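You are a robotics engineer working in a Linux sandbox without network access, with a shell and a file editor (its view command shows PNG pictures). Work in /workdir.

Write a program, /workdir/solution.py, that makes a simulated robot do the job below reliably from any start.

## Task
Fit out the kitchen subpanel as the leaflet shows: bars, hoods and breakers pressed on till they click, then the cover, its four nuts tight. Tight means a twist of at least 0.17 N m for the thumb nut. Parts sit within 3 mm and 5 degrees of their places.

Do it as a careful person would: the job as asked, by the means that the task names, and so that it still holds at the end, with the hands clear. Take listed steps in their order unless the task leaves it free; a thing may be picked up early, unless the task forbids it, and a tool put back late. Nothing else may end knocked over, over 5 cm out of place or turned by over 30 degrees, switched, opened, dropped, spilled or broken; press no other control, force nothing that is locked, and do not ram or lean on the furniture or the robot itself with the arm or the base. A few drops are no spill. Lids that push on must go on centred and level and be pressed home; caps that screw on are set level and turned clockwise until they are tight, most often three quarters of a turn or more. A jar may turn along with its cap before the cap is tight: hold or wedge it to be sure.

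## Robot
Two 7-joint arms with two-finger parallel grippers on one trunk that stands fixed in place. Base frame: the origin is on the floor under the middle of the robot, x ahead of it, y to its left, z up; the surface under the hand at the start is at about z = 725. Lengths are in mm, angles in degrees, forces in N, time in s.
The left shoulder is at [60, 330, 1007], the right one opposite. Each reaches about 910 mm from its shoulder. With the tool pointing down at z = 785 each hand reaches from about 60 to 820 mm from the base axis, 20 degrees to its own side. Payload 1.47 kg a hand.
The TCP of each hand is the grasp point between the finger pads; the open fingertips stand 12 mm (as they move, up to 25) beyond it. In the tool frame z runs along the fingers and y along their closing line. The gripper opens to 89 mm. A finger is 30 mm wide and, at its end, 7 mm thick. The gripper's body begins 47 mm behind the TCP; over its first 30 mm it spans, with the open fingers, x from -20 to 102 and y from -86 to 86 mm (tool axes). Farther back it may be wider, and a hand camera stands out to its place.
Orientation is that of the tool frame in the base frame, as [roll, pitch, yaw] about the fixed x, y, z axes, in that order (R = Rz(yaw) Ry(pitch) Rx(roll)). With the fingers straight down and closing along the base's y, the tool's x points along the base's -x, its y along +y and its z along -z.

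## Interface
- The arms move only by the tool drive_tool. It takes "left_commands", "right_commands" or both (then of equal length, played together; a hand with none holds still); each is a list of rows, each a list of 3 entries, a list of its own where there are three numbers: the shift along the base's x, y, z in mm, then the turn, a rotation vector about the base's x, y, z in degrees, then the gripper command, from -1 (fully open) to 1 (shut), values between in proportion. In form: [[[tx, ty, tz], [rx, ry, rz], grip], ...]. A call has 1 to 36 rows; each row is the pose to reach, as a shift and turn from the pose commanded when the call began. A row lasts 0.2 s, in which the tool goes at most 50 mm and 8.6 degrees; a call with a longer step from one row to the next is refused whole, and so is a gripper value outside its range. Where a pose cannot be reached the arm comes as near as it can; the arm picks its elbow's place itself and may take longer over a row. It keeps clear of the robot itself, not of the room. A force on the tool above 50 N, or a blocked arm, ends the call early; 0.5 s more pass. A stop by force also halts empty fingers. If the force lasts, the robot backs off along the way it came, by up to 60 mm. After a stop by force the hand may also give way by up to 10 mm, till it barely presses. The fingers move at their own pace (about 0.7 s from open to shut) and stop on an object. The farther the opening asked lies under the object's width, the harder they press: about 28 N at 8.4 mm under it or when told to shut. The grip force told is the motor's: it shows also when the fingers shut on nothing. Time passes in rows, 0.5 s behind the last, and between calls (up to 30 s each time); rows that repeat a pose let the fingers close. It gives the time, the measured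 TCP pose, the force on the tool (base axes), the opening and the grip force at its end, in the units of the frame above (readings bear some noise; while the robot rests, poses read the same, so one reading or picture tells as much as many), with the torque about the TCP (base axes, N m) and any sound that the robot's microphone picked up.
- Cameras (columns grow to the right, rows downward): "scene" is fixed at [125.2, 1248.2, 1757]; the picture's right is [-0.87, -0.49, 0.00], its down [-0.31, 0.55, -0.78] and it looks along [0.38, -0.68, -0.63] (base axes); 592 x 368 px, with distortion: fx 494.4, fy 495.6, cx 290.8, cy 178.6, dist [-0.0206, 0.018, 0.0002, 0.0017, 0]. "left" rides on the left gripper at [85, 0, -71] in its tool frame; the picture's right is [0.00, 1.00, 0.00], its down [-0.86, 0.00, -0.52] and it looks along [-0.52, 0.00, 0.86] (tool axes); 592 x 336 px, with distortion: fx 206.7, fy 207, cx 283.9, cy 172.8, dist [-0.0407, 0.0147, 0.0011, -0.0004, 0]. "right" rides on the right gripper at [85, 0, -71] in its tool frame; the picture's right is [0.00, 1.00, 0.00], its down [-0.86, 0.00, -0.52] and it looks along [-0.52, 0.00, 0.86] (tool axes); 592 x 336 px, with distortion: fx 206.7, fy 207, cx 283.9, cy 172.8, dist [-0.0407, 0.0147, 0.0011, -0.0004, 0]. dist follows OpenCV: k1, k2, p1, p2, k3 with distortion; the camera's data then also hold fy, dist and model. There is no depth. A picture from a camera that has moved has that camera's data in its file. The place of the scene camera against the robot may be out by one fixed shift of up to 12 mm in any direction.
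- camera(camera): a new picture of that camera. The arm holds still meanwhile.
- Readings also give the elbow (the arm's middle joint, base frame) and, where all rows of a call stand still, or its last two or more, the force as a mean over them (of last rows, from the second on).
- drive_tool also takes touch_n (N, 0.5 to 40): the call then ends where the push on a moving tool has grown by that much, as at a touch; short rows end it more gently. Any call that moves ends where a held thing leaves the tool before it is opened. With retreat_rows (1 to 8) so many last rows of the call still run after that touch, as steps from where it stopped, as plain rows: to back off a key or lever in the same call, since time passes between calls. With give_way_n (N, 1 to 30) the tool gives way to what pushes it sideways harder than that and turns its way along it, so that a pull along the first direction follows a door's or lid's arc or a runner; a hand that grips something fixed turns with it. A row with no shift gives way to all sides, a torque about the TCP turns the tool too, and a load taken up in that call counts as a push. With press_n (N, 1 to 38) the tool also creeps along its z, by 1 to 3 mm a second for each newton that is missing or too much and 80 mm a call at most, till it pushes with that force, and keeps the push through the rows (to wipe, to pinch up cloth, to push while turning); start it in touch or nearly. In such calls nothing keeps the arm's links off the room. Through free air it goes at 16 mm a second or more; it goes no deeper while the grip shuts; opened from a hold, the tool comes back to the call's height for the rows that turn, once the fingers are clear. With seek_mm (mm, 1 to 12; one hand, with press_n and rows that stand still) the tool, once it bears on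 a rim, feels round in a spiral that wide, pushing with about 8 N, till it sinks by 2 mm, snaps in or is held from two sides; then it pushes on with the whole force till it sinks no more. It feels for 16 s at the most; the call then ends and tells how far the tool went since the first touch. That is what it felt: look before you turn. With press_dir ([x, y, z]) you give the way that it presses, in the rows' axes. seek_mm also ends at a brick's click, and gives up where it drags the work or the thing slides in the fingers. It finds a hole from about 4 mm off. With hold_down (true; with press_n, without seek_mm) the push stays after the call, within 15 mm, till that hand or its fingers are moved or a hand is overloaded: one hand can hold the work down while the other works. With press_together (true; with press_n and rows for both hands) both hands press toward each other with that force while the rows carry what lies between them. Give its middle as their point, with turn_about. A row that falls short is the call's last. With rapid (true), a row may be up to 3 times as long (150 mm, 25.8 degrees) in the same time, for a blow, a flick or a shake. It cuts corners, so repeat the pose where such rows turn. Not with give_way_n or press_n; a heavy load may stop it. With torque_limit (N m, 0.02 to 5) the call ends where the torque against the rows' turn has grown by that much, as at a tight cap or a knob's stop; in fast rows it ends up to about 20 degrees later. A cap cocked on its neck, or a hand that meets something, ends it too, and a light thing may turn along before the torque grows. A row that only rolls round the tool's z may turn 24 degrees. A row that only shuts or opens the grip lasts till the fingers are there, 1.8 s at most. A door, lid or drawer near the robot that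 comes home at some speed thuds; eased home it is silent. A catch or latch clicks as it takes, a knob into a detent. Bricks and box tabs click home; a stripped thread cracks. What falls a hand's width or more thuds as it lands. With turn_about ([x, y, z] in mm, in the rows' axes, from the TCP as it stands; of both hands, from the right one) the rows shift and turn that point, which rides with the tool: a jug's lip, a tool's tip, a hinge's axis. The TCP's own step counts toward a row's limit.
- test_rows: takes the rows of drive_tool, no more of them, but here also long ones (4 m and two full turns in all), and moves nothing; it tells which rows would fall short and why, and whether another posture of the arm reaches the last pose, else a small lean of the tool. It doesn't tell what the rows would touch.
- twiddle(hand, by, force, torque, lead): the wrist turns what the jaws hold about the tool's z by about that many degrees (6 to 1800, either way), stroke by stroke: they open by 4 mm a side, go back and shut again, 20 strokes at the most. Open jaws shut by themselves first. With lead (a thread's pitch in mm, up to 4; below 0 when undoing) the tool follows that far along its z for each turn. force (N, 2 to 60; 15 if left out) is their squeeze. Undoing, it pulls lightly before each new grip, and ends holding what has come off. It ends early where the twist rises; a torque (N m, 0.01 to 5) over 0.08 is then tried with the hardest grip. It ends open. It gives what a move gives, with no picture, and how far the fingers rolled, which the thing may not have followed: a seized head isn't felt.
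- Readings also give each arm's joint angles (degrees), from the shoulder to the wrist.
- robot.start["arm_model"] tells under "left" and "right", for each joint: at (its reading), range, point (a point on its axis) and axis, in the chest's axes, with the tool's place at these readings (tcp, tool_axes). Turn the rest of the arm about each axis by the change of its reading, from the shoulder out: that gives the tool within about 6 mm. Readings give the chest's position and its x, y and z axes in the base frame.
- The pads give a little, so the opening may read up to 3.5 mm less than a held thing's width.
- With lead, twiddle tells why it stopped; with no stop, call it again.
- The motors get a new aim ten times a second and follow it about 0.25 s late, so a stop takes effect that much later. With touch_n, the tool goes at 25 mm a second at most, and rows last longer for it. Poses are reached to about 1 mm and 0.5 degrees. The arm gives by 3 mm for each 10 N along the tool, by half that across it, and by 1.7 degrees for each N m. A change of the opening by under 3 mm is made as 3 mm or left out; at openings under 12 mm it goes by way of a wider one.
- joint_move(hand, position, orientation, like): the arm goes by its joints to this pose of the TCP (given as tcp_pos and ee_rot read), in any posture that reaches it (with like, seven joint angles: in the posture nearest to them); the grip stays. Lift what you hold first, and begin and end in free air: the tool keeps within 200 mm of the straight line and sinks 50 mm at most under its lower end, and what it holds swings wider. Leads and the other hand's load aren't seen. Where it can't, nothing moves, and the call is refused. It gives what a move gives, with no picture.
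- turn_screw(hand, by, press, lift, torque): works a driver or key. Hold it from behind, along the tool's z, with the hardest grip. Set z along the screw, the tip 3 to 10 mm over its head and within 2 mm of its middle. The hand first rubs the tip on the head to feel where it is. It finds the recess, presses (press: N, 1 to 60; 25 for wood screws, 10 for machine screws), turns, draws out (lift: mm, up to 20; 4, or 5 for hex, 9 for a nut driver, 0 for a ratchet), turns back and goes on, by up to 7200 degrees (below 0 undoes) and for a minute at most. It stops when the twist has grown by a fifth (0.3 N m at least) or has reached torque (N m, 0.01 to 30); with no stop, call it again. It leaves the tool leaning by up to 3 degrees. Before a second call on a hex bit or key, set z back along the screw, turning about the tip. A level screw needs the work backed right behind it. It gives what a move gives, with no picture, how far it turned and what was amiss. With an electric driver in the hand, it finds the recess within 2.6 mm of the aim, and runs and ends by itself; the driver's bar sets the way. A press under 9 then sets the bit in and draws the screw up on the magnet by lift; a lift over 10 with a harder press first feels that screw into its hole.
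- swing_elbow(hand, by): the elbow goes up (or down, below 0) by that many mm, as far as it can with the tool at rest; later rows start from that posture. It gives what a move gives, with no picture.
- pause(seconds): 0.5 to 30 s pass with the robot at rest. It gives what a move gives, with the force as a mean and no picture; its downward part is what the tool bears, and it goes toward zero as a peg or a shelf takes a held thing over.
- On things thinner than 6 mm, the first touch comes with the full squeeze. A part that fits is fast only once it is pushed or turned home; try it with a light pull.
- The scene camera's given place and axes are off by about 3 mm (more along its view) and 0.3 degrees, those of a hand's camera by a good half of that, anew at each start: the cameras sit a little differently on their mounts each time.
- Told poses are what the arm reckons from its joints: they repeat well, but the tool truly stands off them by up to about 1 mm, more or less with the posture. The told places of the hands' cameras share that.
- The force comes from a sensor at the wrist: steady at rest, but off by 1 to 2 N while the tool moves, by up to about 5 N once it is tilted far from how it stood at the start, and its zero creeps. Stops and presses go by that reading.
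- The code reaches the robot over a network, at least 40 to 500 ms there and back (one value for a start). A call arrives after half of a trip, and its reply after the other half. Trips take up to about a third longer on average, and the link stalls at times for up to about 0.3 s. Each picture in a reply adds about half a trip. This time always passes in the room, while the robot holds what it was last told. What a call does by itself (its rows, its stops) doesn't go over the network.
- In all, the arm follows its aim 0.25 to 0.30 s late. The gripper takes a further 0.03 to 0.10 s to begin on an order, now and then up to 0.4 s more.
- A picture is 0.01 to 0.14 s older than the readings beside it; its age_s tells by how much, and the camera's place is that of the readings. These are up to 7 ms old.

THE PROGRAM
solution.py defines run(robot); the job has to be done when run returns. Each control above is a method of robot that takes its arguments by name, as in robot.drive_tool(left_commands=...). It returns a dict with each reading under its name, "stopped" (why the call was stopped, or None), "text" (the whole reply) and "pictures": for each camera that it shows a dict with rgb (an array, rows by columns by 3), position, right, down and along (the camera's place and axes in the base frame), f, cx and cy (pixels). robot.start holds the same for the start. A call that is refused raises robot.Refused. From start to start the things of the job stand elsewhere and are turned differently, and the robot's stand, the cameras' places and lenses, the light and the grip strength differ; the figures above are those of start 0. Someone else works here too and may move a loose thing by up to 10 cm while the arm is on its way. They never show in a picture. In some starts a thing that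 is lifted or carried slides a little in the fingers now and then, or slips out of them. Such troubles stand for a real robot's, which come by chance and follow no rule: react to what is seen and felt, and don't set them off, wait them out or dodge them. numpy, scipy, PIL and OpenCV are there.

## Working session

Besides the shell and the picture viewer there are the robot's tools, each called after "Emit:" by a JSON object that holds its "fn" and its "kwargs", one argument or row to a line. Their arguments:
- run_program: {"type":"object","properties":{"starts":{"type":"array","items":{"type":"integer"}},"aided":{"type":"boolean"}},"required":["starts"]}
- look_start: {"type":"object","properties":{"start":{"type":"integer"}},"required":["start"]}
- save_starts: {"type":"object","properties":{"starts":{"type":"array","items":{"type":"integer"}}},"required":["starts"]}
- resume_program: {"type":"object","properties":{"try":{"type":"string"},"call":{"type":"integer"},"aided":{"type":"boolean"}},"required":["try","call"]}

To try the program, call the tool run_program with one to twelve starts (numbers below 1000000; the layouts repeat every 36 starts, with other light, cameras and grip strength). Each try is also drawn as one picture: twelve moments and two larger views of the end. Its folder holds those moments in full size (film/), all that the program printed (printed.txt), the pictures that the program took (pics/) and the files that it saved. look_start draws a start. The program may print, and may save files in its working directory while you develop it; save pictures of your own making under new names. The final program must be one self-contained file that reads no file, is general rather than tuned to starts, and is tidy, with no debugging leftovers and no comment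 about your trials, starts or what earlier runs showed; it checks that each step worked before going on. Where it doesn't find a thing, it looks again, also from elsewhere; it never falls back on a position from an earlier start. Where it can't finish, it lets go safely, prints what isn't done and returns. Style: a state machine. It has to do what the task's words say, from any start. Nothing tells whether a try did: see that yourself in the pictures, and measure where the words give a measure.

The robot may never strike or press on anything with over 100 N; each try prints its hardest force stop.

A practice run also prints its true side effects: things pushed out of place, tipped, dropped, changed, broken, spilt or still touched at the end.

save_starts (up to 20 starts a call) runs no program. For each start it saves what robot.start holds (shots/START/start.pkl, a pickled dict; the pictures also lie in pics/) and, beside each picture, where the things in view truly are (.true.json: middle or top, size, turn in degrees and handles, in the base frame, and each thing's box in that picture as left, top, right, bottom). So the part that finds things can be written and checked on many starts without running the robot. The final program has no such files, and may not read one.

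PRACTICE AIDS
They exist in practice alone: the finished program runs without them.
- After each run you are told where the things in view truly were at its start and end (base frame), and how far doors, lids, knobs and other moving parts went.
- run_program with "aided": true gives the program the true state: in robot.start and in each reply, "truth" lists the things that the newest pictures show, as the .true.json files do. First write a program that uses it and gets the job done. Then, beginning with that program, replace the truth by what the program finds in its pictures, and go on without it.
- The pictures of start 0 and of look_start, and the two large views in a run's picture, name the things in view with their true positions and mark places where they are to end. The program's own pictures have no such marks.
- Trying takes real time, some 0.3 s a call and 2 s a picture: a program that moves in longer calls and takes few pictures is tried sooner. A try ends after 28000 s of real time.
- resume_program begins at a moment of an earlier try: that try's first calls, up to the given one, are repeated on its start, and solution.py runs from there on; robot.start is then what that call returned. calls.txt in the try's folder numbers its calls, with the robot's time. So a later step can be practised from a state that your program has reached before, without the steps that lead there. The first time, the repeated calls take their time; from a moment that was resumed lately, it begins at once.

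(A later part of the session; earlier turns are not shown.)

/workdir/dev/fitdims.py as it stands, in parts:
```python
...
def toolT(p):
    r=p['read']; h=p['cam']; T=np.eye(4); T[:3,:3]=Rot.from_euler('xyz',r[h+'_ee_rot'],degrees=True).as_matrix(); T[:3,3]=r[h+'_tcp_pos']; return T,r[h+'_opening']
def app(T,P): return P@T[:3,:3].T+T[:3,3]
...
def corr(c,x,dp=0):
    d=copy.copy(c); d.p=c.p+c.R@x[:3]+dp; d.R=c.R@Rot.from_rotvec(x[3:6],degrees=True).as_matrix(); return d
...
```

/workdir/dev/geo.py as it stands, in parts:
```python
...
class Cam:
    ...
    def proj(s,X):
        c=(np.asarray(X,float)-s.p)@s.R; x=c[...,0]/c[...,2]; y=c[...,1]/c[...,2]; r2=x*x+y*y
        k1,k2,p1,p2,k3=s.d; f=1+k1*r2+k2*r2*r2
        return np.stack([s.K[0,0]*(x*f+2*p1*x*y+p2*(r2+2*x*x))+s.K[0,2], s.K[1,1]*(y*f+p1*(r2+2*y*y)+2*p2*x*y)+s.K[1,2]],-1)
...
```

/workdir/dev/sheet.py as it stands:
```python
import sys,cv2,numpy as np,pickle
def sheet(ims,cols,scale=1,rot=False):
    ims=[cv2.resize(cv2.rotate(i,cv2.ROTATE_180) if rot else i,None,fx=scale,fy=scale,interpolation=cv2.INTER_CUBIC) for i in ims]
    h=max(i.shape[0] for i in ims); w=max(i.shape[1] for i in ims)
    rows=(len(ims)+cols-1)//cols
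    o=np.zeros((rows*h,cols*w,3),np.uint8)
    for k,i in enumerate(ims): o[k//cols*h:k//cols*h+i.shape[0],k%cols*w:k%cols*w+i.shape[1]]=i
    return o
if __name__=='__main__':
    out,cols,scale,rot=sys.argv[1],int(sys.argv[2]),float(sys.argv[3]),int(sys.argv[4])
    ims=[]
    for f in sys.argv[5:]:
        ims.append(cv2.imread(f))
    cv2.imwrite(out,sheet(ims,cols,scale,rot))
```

```bash
cd /workdir; cut -c1-330 runs/011_start32/log.txt | sed 's/ F \[.*\] open/ open/'; grep -o "\['stopped.*" runs/011_start32/log.txt | head -1; ls runs/011_start32/pics/*.png | head -20; python3 - <<'EOF'
import pickle,sys,cv2
sys.path.insert(0,'/workdir/dev')
from sheet import sheet
S=pickle.load(open('/workdir/runs/011_start32/shots.pkl','rb'))
cv2.imwrite('/workdir/v/t.png',sheet([s['rgb'][...,::-1] for s in S[:9]],3,1))
EOF
```

```text
jmove right [ 400 -350  950] err [-0.3 -0.1 -0.5] 0.2 None asked [-10. -24.   6. 143.   3.  61.  -6.] got [-10.6, -24.3, 6.6, 143.3, 3.2, 61.0, -5.9] 3.4
jmove left [423.7 232.1 862.5] err [ 0.4 -0.2  0. ] 0.3 None asked [-22. -11.  37. 145.   9.  44.   9.] got [-21.4, -10.3, 36.7, 144.7, 8.6, 44.1, 9.7] 7.1
move left [423.7 232.1 772.5] err [-0.8 -0.2  0.4] 0.5 None open 39.6 [] q [-22.2, 6.8, 35.9, 148.5, -8.3, 26.2, 21.7]
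move left [423.7 232.1 752.5] err [ 0.8  0.5 -0.3] 0.2 None open 39.6 [] q [-19.7, 11.6, 32.2, 147.9, -16.3, 23.0, 28.2]
move left [424.5 232.6 752.2] err [-0.1  0.1  0. ] 0.0 None open 22.1 [] q [-19.8, 11.6, 32.2, 147.9, -16.3, 23.0, 28.2]
>> grip t: 10.6 | left_tcp_pos: [424.4, 232.7, 752.2] | left_contact_force: [-0.1, 0.0, -0.1] | left_mean force: [-0.1, -0.1, -0.14] | left_ft_torque: [0.03, 0.01, -0.01] | left_opening: 22.1 | left_finger_force: 27.9
['stopped', 'text', 't', 'left_tcp_pos', 'left_ee_rot', 'left_contact_force', 'left_mean force', 'left_ft_torque', 'left_opening', 'left_finger_force', 'left_joint angles', 'left_elbow', 'right_tcp_pos', 'right_ee_rot', 'right_contact_force', 'right_mean force', 'right_ft_torque', 'right_opening', 'right_finger_force', 'right_jo
move left [423.7 232.1 882.5] err [ 0.  -0.5  0.3] 0.2 None open 22.1 [] q [-20.8, -13.3, 35.6, 143.2, 10.2, 48.2, 8.1]
move left [484.2 -15.2 891.3] err [-0.9 -0.  -0.1] 0.3 None open 22.1 [] q [-13.5, 15.9, 45.0, 125.8, 57.3, 33.0, -17.7]
move right [531.7 -89.2 939.2] err [-0.   0.5  0.7] 0.4 None open 34.0 [] q [3.1, 9.0, 9.7, 119.7, 54.3, 55.6, -21.7]
0 every row is in reach []
-5 every row is in reach []
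-10 every row is in reach []
-15 every row is in reach []
-25 every row is in reach []
move right [530.5 -39.7 889.7] err [ 0. -0.  0.] 0.2 None open 34.0 [] q [6.9, 16.3, 13.0, 119.1, 59.4, 46.9, -24.7]
>> in t: 21.2 | right_tcp_pos: [530.5, -39.7, 889.7] | right_ee_rot: [-134.8, 0.6, 0.6] | right_contact_force: [0.1, 0.1, 0.0] | right_ft_torque: [0.0, 0.03, 0.01] | right_opening: 34.0 | right_finger_force: 0.0
move right [530.5 -39.7 889.7] err [-0.1  0.   0.2] 0.1 None open 17.9 [] q [6.8, 16.2, 13.0, 119.1, 59.4, 46.9, -24.7]
>> grip t: 22.8 | right_tcp_pos: [530.4, -39.7, 889.9] | right_ee_rot: [-134.8, 0.7, 0.6] | right_contact_force: [-0.2, 0.9, 1.1] | right_mean force: [-0.1, 0.48, 0.6] | right_ft_torque: [-0.01, 0.03, -0.07] | right_opening: 17.9 | right_finger_force: 27.7
move left [483.5 -15.  890.7] err [ 0.  -0.1  0. ] 0.0 None open 36.3 [] q [-13.7, 16.1, 45.1, 125.8, 57.8, 33.1, -18.4]
>> open t: 23.8 | left_tcp_pos: [483.5, -15.1, 890.7] | left_contact_force: [-0.3, 0.0, -0.3] | left_mean force: [-0.24, -0.25, -0.59] | left_ft_torque: [0.0, -0.03, 0.01] | left_opening: 36.3 | left_finger_force: 0.1
move left [484.2  48.5 954.9] err [-0.2  0.5 -0.4] 0.4 None open 36.3 [] q [-21.9, 0.9, 41.6, 127.9, 58.3, 50.5, -17.9]
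move left [400. 350. 950.] err [0.5 0.4 0.6] 0.2 None open 36.3 [] q [-36.5, -28.0, 29.9, 142.7, 15.2, 62.9, -16.4]
move right [470. 233. 853.] err [ 0.8 -0.8  1.4] 0.3 None open 17.9 [] q [54.0, 55.3, -0.6, 52.2, 0.8, 72.6, 53.5]
move right [470. 233. 748.] err [0.2 0.3 6.6] 0.4 stopped in row 22 (right hand): the force on the tool changed by as much as was asked; the commanded pose now lies on the row's line, as far along as the tool got open 17.9 [] q [54.3, 61.8, -0.6, 57.1, 0.4, 61.0, 53.4]
>> down t: 36.2 | right_tcp_pos: [470.2, 233.3, 754.6] | right_ee_rot: [180.0, -0.2, 0.4] | right_contact_force: [0.1, 0.4, 0.5] | right_ft_torque: [-0.03, -0.05, 0.0] | right_opening: 17.9 | right_finger_force: 27.6 | stopped in row 22 (right hand): the force on the tool changed by as much as was asked; the commanded pose now l
move right [470.2 233.3 754.6] err [-1.3  0.4 -1.2] 0.0 None open 39.6 [] q [54.4, 61.8, -0.6, 57.4, 0.4, 60.7, 53.5]
move right [470. 233. 853.] err [0.8 0.  0.2] 0.2 None open 39.6 [] q [54.1, 55.7, -0.5, 51.6, 0.4, 72.9, 53.8]
move right [ 420. -350.  950.] err [-1.  -0.2 -0.3] 0.2 None open 39.6 [] q [23.5, -22.4, -24.7, 140.0, -10.3, 60.9, 5.6]
move left [480. 700. 900.] err [ 0.3 -0.8  0.2] 0.2 None open 36.3 [] q [-49.4, 11.7, 4.0, 120.2, 30.9, 34.1, -69.5]
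move left [480.3 699.2 900.2] err [0.1 1.  0.1] 0.0 None open 88.8 [] q [-49.4, 11.8, 4.0, 120.0, 30.9, 34.2, -69.5]
move left [480.4 700.2 900.3] err [0.  0.2 0. ] 0.0 None open 69.9 [] q [-49.4, 11.8, 4.0, 120.0, 30.9, 34.2, -69.5]
move left [480.4 700.4 900.3] err [0. 0. 0.] 0.0 None open 49.9 [] q [-49.4, 11.8, 4.0, 120.0, 30.9, 34.2, -69.5]
move left [480.4 700.4 900.3] err [ 0.  -0.1  0. ] 0.0 None open 29.9 [] q [-49.4, 11.8, 4.0, 120.0, 30.9, 34.2, -69.5]
move left [480.4 700.3 900.3] err [ 0.   0.  -0.1] 0.0 None open 14.7 [] q [-49.4, 11.8, 4.0, 120.0, 30.9, 34.2, -69.5]
['stopped', 'text', 't', 'left_tcp_pos', 'left_ee_rot', 'left_contact_force', 'left_mean force', 'left_ft_torque', 'left_opening', 'left_finger_force', 'left_joint angles', 'left_elbow', 'right_tcp_pos', 'right_ee_rot', 'right_contact_force', 'right_mean force', 'right_ft_torque', 'right_opening', 'right_finger_force', 'right_joint angles', 'right_elbow', "left joints allow a turn about the tool's z of", 'chest position', 'chest axes', 'truth', 'pictures']
runs/011_start32/pics/000_left.png
runs/011_start32/pics/000_right.png
runs/011_start32/pics/000_scene.png
runs/011_start32/pics/011_right.png
runs/011_start32/pics/012_left.png
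runs/011_start32/pics/020_right.png
runs/011_start32/pics/021_left.png
runs/011_start32/pics/026_right.png
runs/011_start32/pics/030_right.png
runs/011_start32/pics/035_right.png
runs/011_start32/pics/041_left.png
runs/011_start32/pics/043_left.png
runs/011_start32/pics/045_left.png
runs/011_start32/pics/047_left.png
runs/011_start32/pics/050_left.png
```

View /workdir/v/t.png

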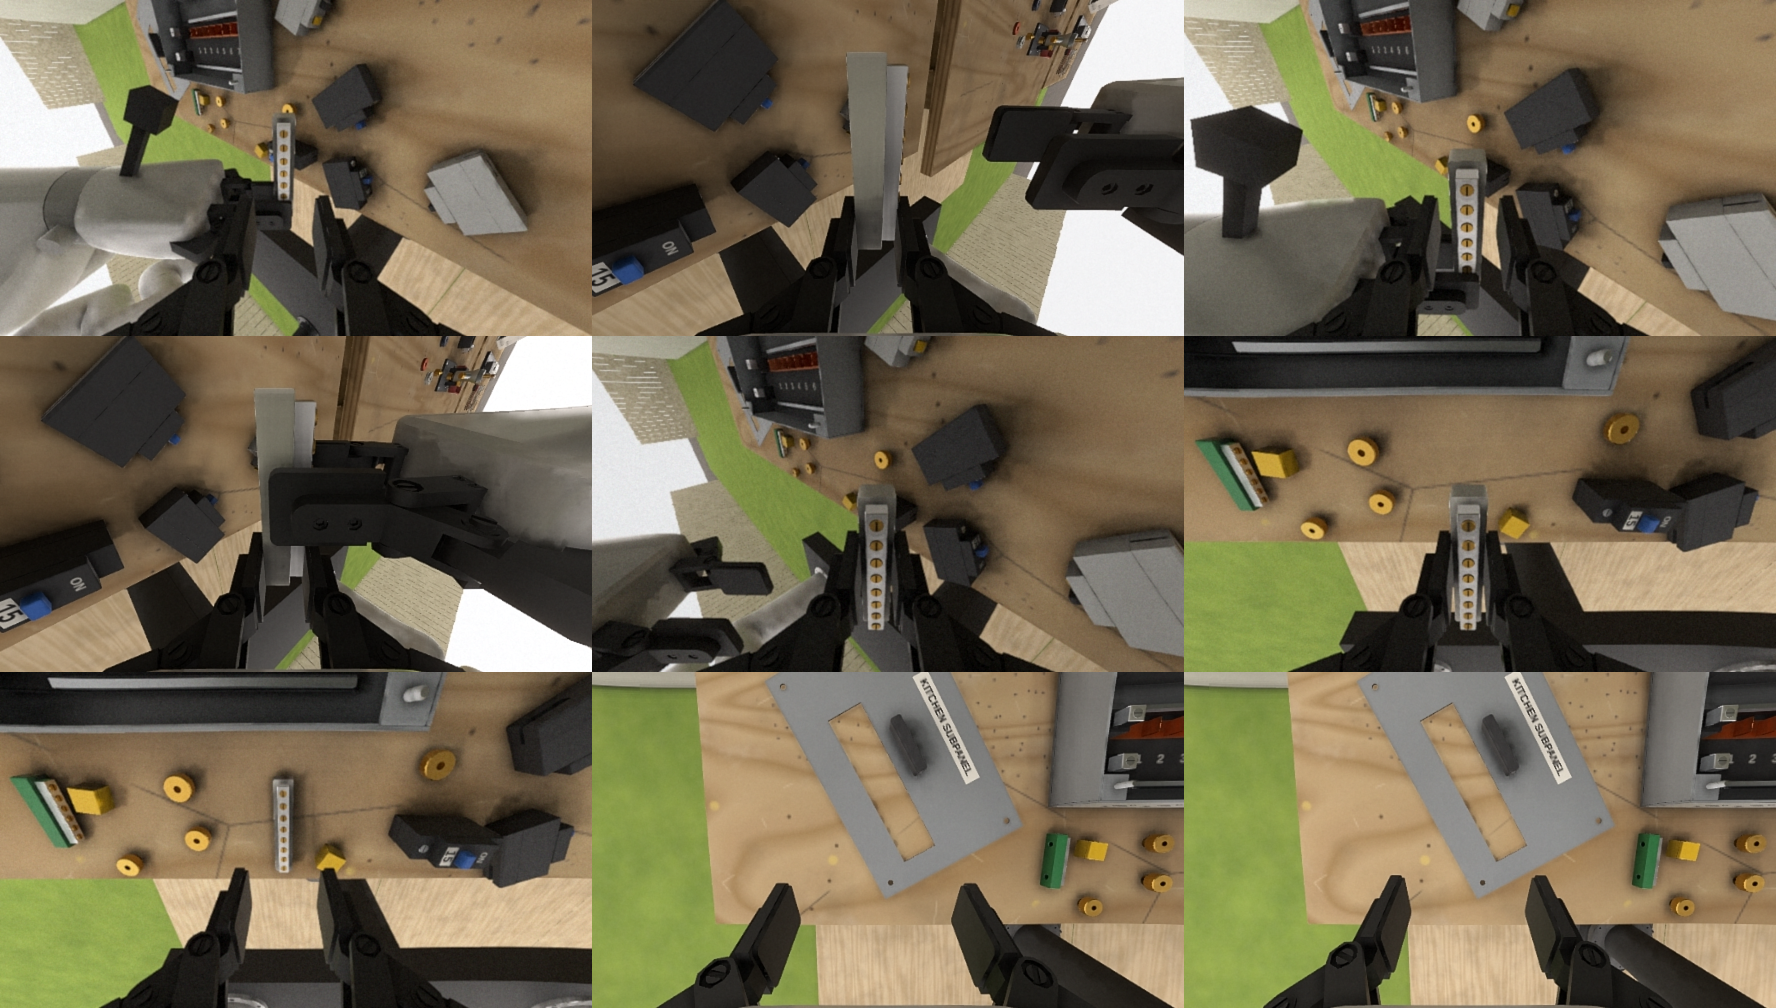

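```bash
cd /workdir; python3 - <<'EOF'
import pickle,sys,cv2
sys.path.insert(0,'/workdir/dev')
from fitdims import *
from sheet import sheet
S=pickle.load(open('/workdir/runs/011_start32/shots.pkl','rb'))
he=np.array([-0.1,-2.0,-1.0,0,0.1,-0.15]); ims=[]
for p in (S[7],S[9],S[11]):
    c=corr(Cam(p),he); T,op=toolT(p); tip=np.sqrt(55**2-(op/2-9)**2)-30
    Z=4; im=cv2.resize((255*(c.rgb[...,::-1]/255.)**.5).astype(np.uint8),None,fx=Z,fy=Z,interpolation=cv2.INTER_CUBIC)
    for sg in (1,-1):
        for y in (0,7):
            for P in ([[15,0,0],[-15,0,0],[-15,0,-38],[15,0,-38]],):
                P=np.array(P,float)+[0,sg*(op/2+y),tip]
                for q in c.proj(app(T,P)): cv2.circle(im,tuple(np.round(q*Z+1.5).astype(int)),2,(0,0,255) if y else (0,255,0),-1)
    ims.append(im[190*Z:,120*Z:460*Z])
cv2.imwrite('/workdir/v/t.png',sheet(ims,1,1))
EOF
```

```text
(no output)
```

View /workdir/v/t.png

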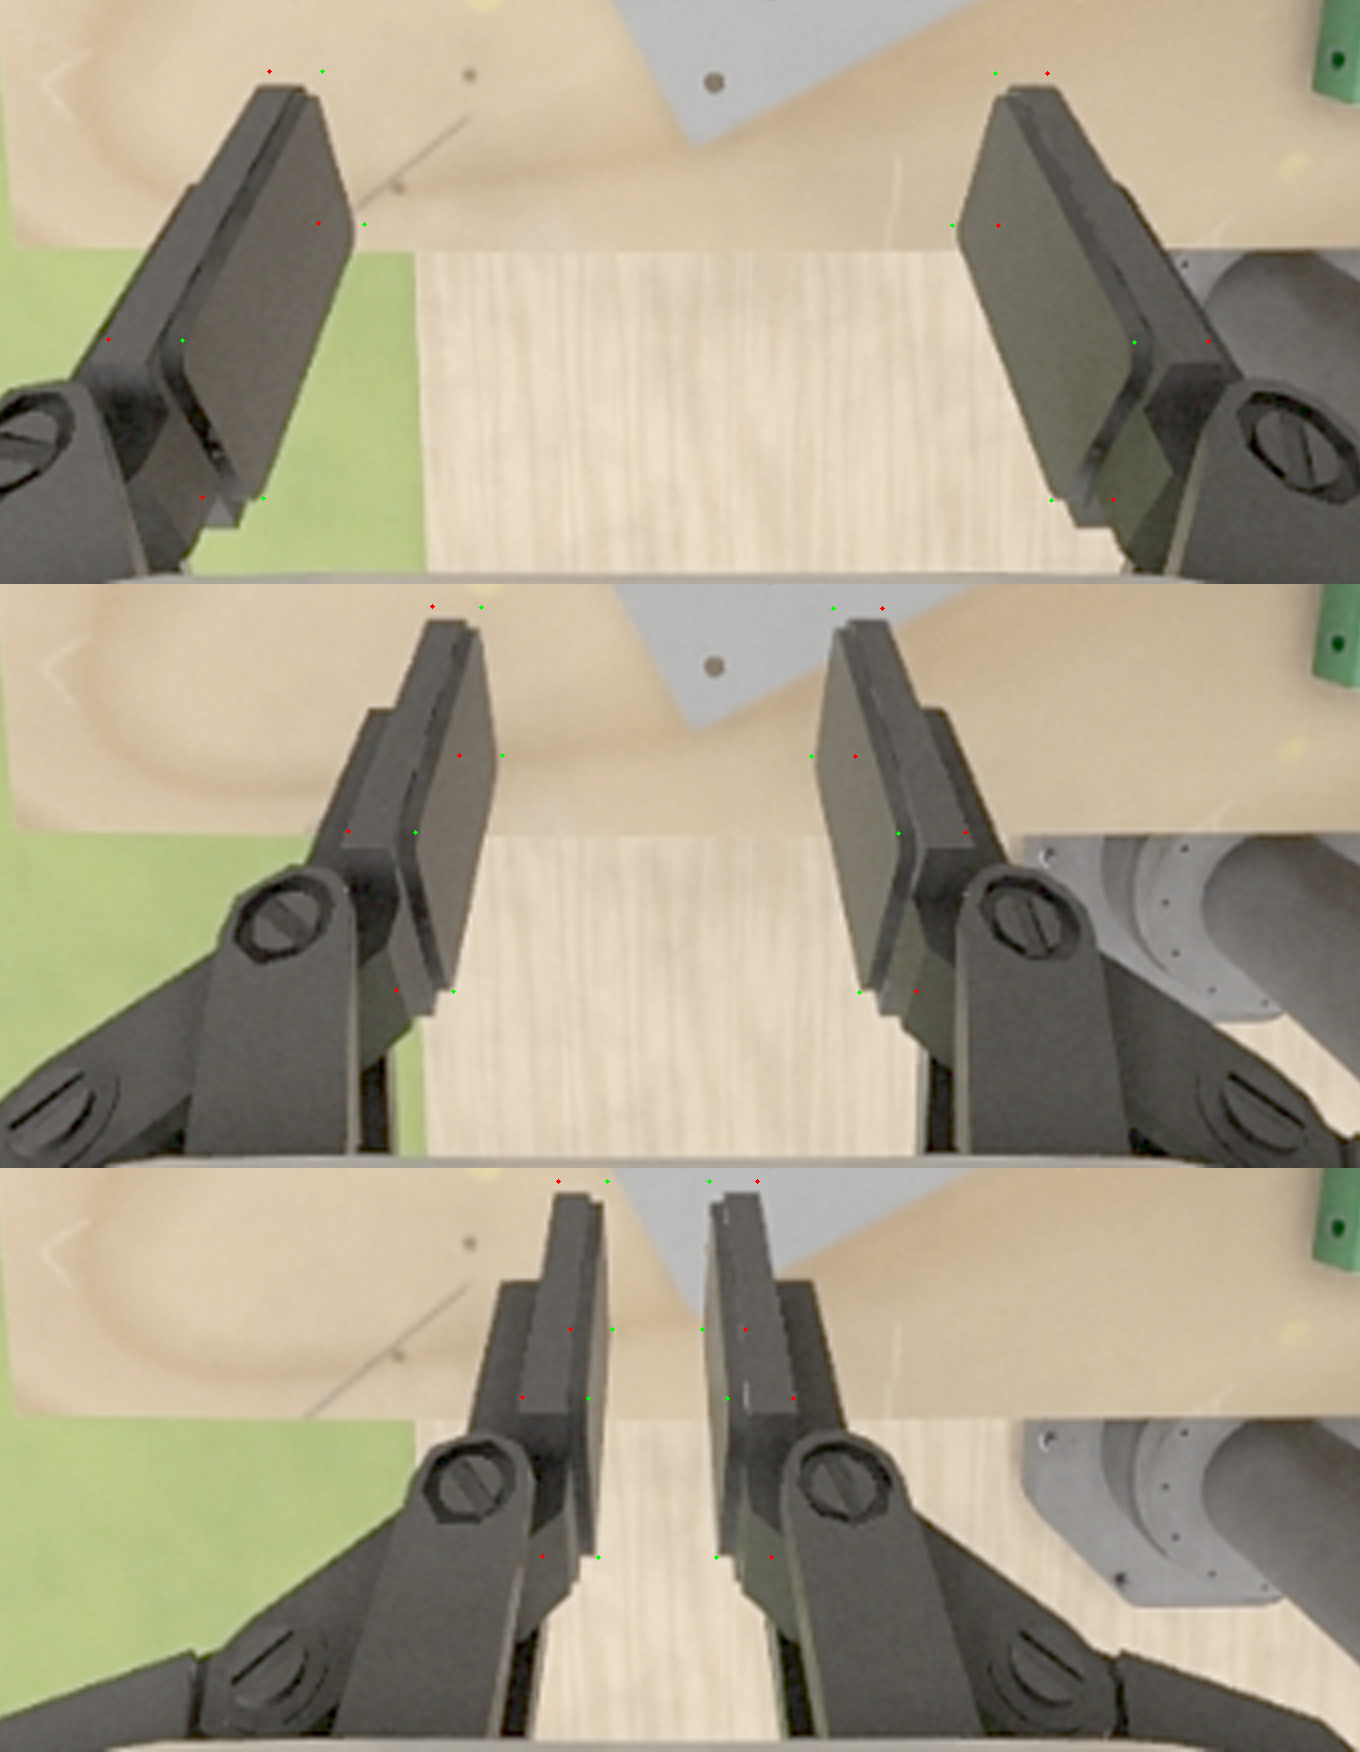

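```bash
cd /workdir; grep '>> grip\|>> lift' runs/007_start32/printed.txt | cut -c1-260; python3 - <<'EOF'
import pickle,sys,cv2
sys.path.insert(0,'/workdir/dev')
from fitdims import *
from sheet import sheet
S=pickle.load(open('/workdir/runs/007_start32/shots.pkl','rb'))
print([(s['tag']) for s in S])
ims=[]
for k in (0,1,6,7,9,10):
    im=(255*(S[k]['rgb'][...,::-1]/255.)**.6).astype(np.uint8); ims.append(cv2.resize(im[120:300,190:390],None,fx=3,fy=3,interpolation=cv2.INTER_CUBIC))
cv2.imwrite('/workdir/v/t.png',sheet(ims,3,1))
S=pickle.load(open('/workdir/runs/011_start32/shots.pkl','rb'))
S2=pickle.load(open('/workdir/runs/006_start32/shots.pkl','rb'))
ims=[]
for p in S2[24:30]+S[7:9]:
    c=Cam(p)
    for P,r in (([449,321,733],28),([603,666,735],60)):
        P=np.array(P,float); uv=c.proj(P); z=(P-c.p)@c.R[:,2]; h=207*r/z
        if z>0 and 0<uv[0]<592 and 0<uv[1]<336 and z<330:
            M=np.array([[h/150,0,uv[0]-h],[0,h/150,uv[1]-h]]); ims.append(cv2.warpAffine((255*(p['rgb'][...,::-1]/255.)**.6).astype(np.uint8),M,(300,300),flags=cv2.INTER_CUBIC|cv2.WARP_INVERSE_MAP))
cv2.imwrite('/workdir/v/g.png',sheet(ims[:12],6,1))
EOF
```

```text
>> grip t: 9.0 | left_tcp_pos: [493.1, 413.2, 755.1] | left_contact_force: [0.1, -0.1, 0.0] | left_mean force: [0.08, -0.07, 0.03] | left_ft_torque: [0.02, 0.02, 0.0] | left_opening: 22.8 | left_finger_force: 27.9
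>> lift t: 10.6 | left_tcp_pos: [492.7, 414.1, 880.3] | left_contact_force: [0.0, 0.1, -0.1] | left_ft_torque: [-0.01, 0.01, -0.02] | left_opening: 22.8 | left_finger_force: 27.7
>> grip t: 34.2 | left_tcp_pos: [458.0, 82.0, 795.3] | left_contact_force: [0.1, 0.2, 0.3] | left_mean force: [0.13, -0.04, -0.24] | left_ft_torque: [-0.04, 0.03, -0.03] | left_opening: 43.9 | left_finger_force: 27.9
>> lift t: 35.7 | left_tcp_pos: [458.0, 80.8, 880.4] | left_contact_force: [-0.1, 0.2, -1.6] | left_ft_torque: [-0.01, -0.01, -0.02] | left_opening: 43.9 | left_finger_force: 28.2
>> grip t: 64.8 | left_tcp_pos: [621.0, 659.3, 755.9] | left_contact_force: [0.0, 1.5, -0.4] | left_mean force: [-0.44, 0.91, 0.0] | left_ft_torque: [0.02, 0.0, -0.05] | left_opening: 14.0 | left_finger_force: 28.1
>> lift t: 66.5 | left_tcp_pos: [622.7, 658.5, 878.6] | left_contact_force: [-0.2, 0.3, -4.9] | left_ft_torque: [-0.05, -0.04, -0.02] | left_opening: 14.0 | left_finger_force: 27.9
>> grip t: 83.0 | left_tcp_pos: [449.0, 321.2, 755.4] | left_contact_force: [0.2, 0.1, 0.2] | left_mean force: [0.22, 0.1, 0.04] | left_ft_torque: [-0.01, 0.03, -0.03] | left_opening: 24.8 | left_finger_force: 27.7
>> lift t: 84.6 | left_tcp_pos: [448.9, 320.9, 880.4] | left_contact_force: [-0.1, 0.1, -0.4] | left_ft_torque: [0.0, -0.01, -0.02] | left_opening: 24.8 | left_finger_force: 27.9
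['gripped', 'hover', 'after', 'gripped', 'hover', 'after', 'gripped', 'hover', 'after', 'gripped', 'hover', 'after']
```

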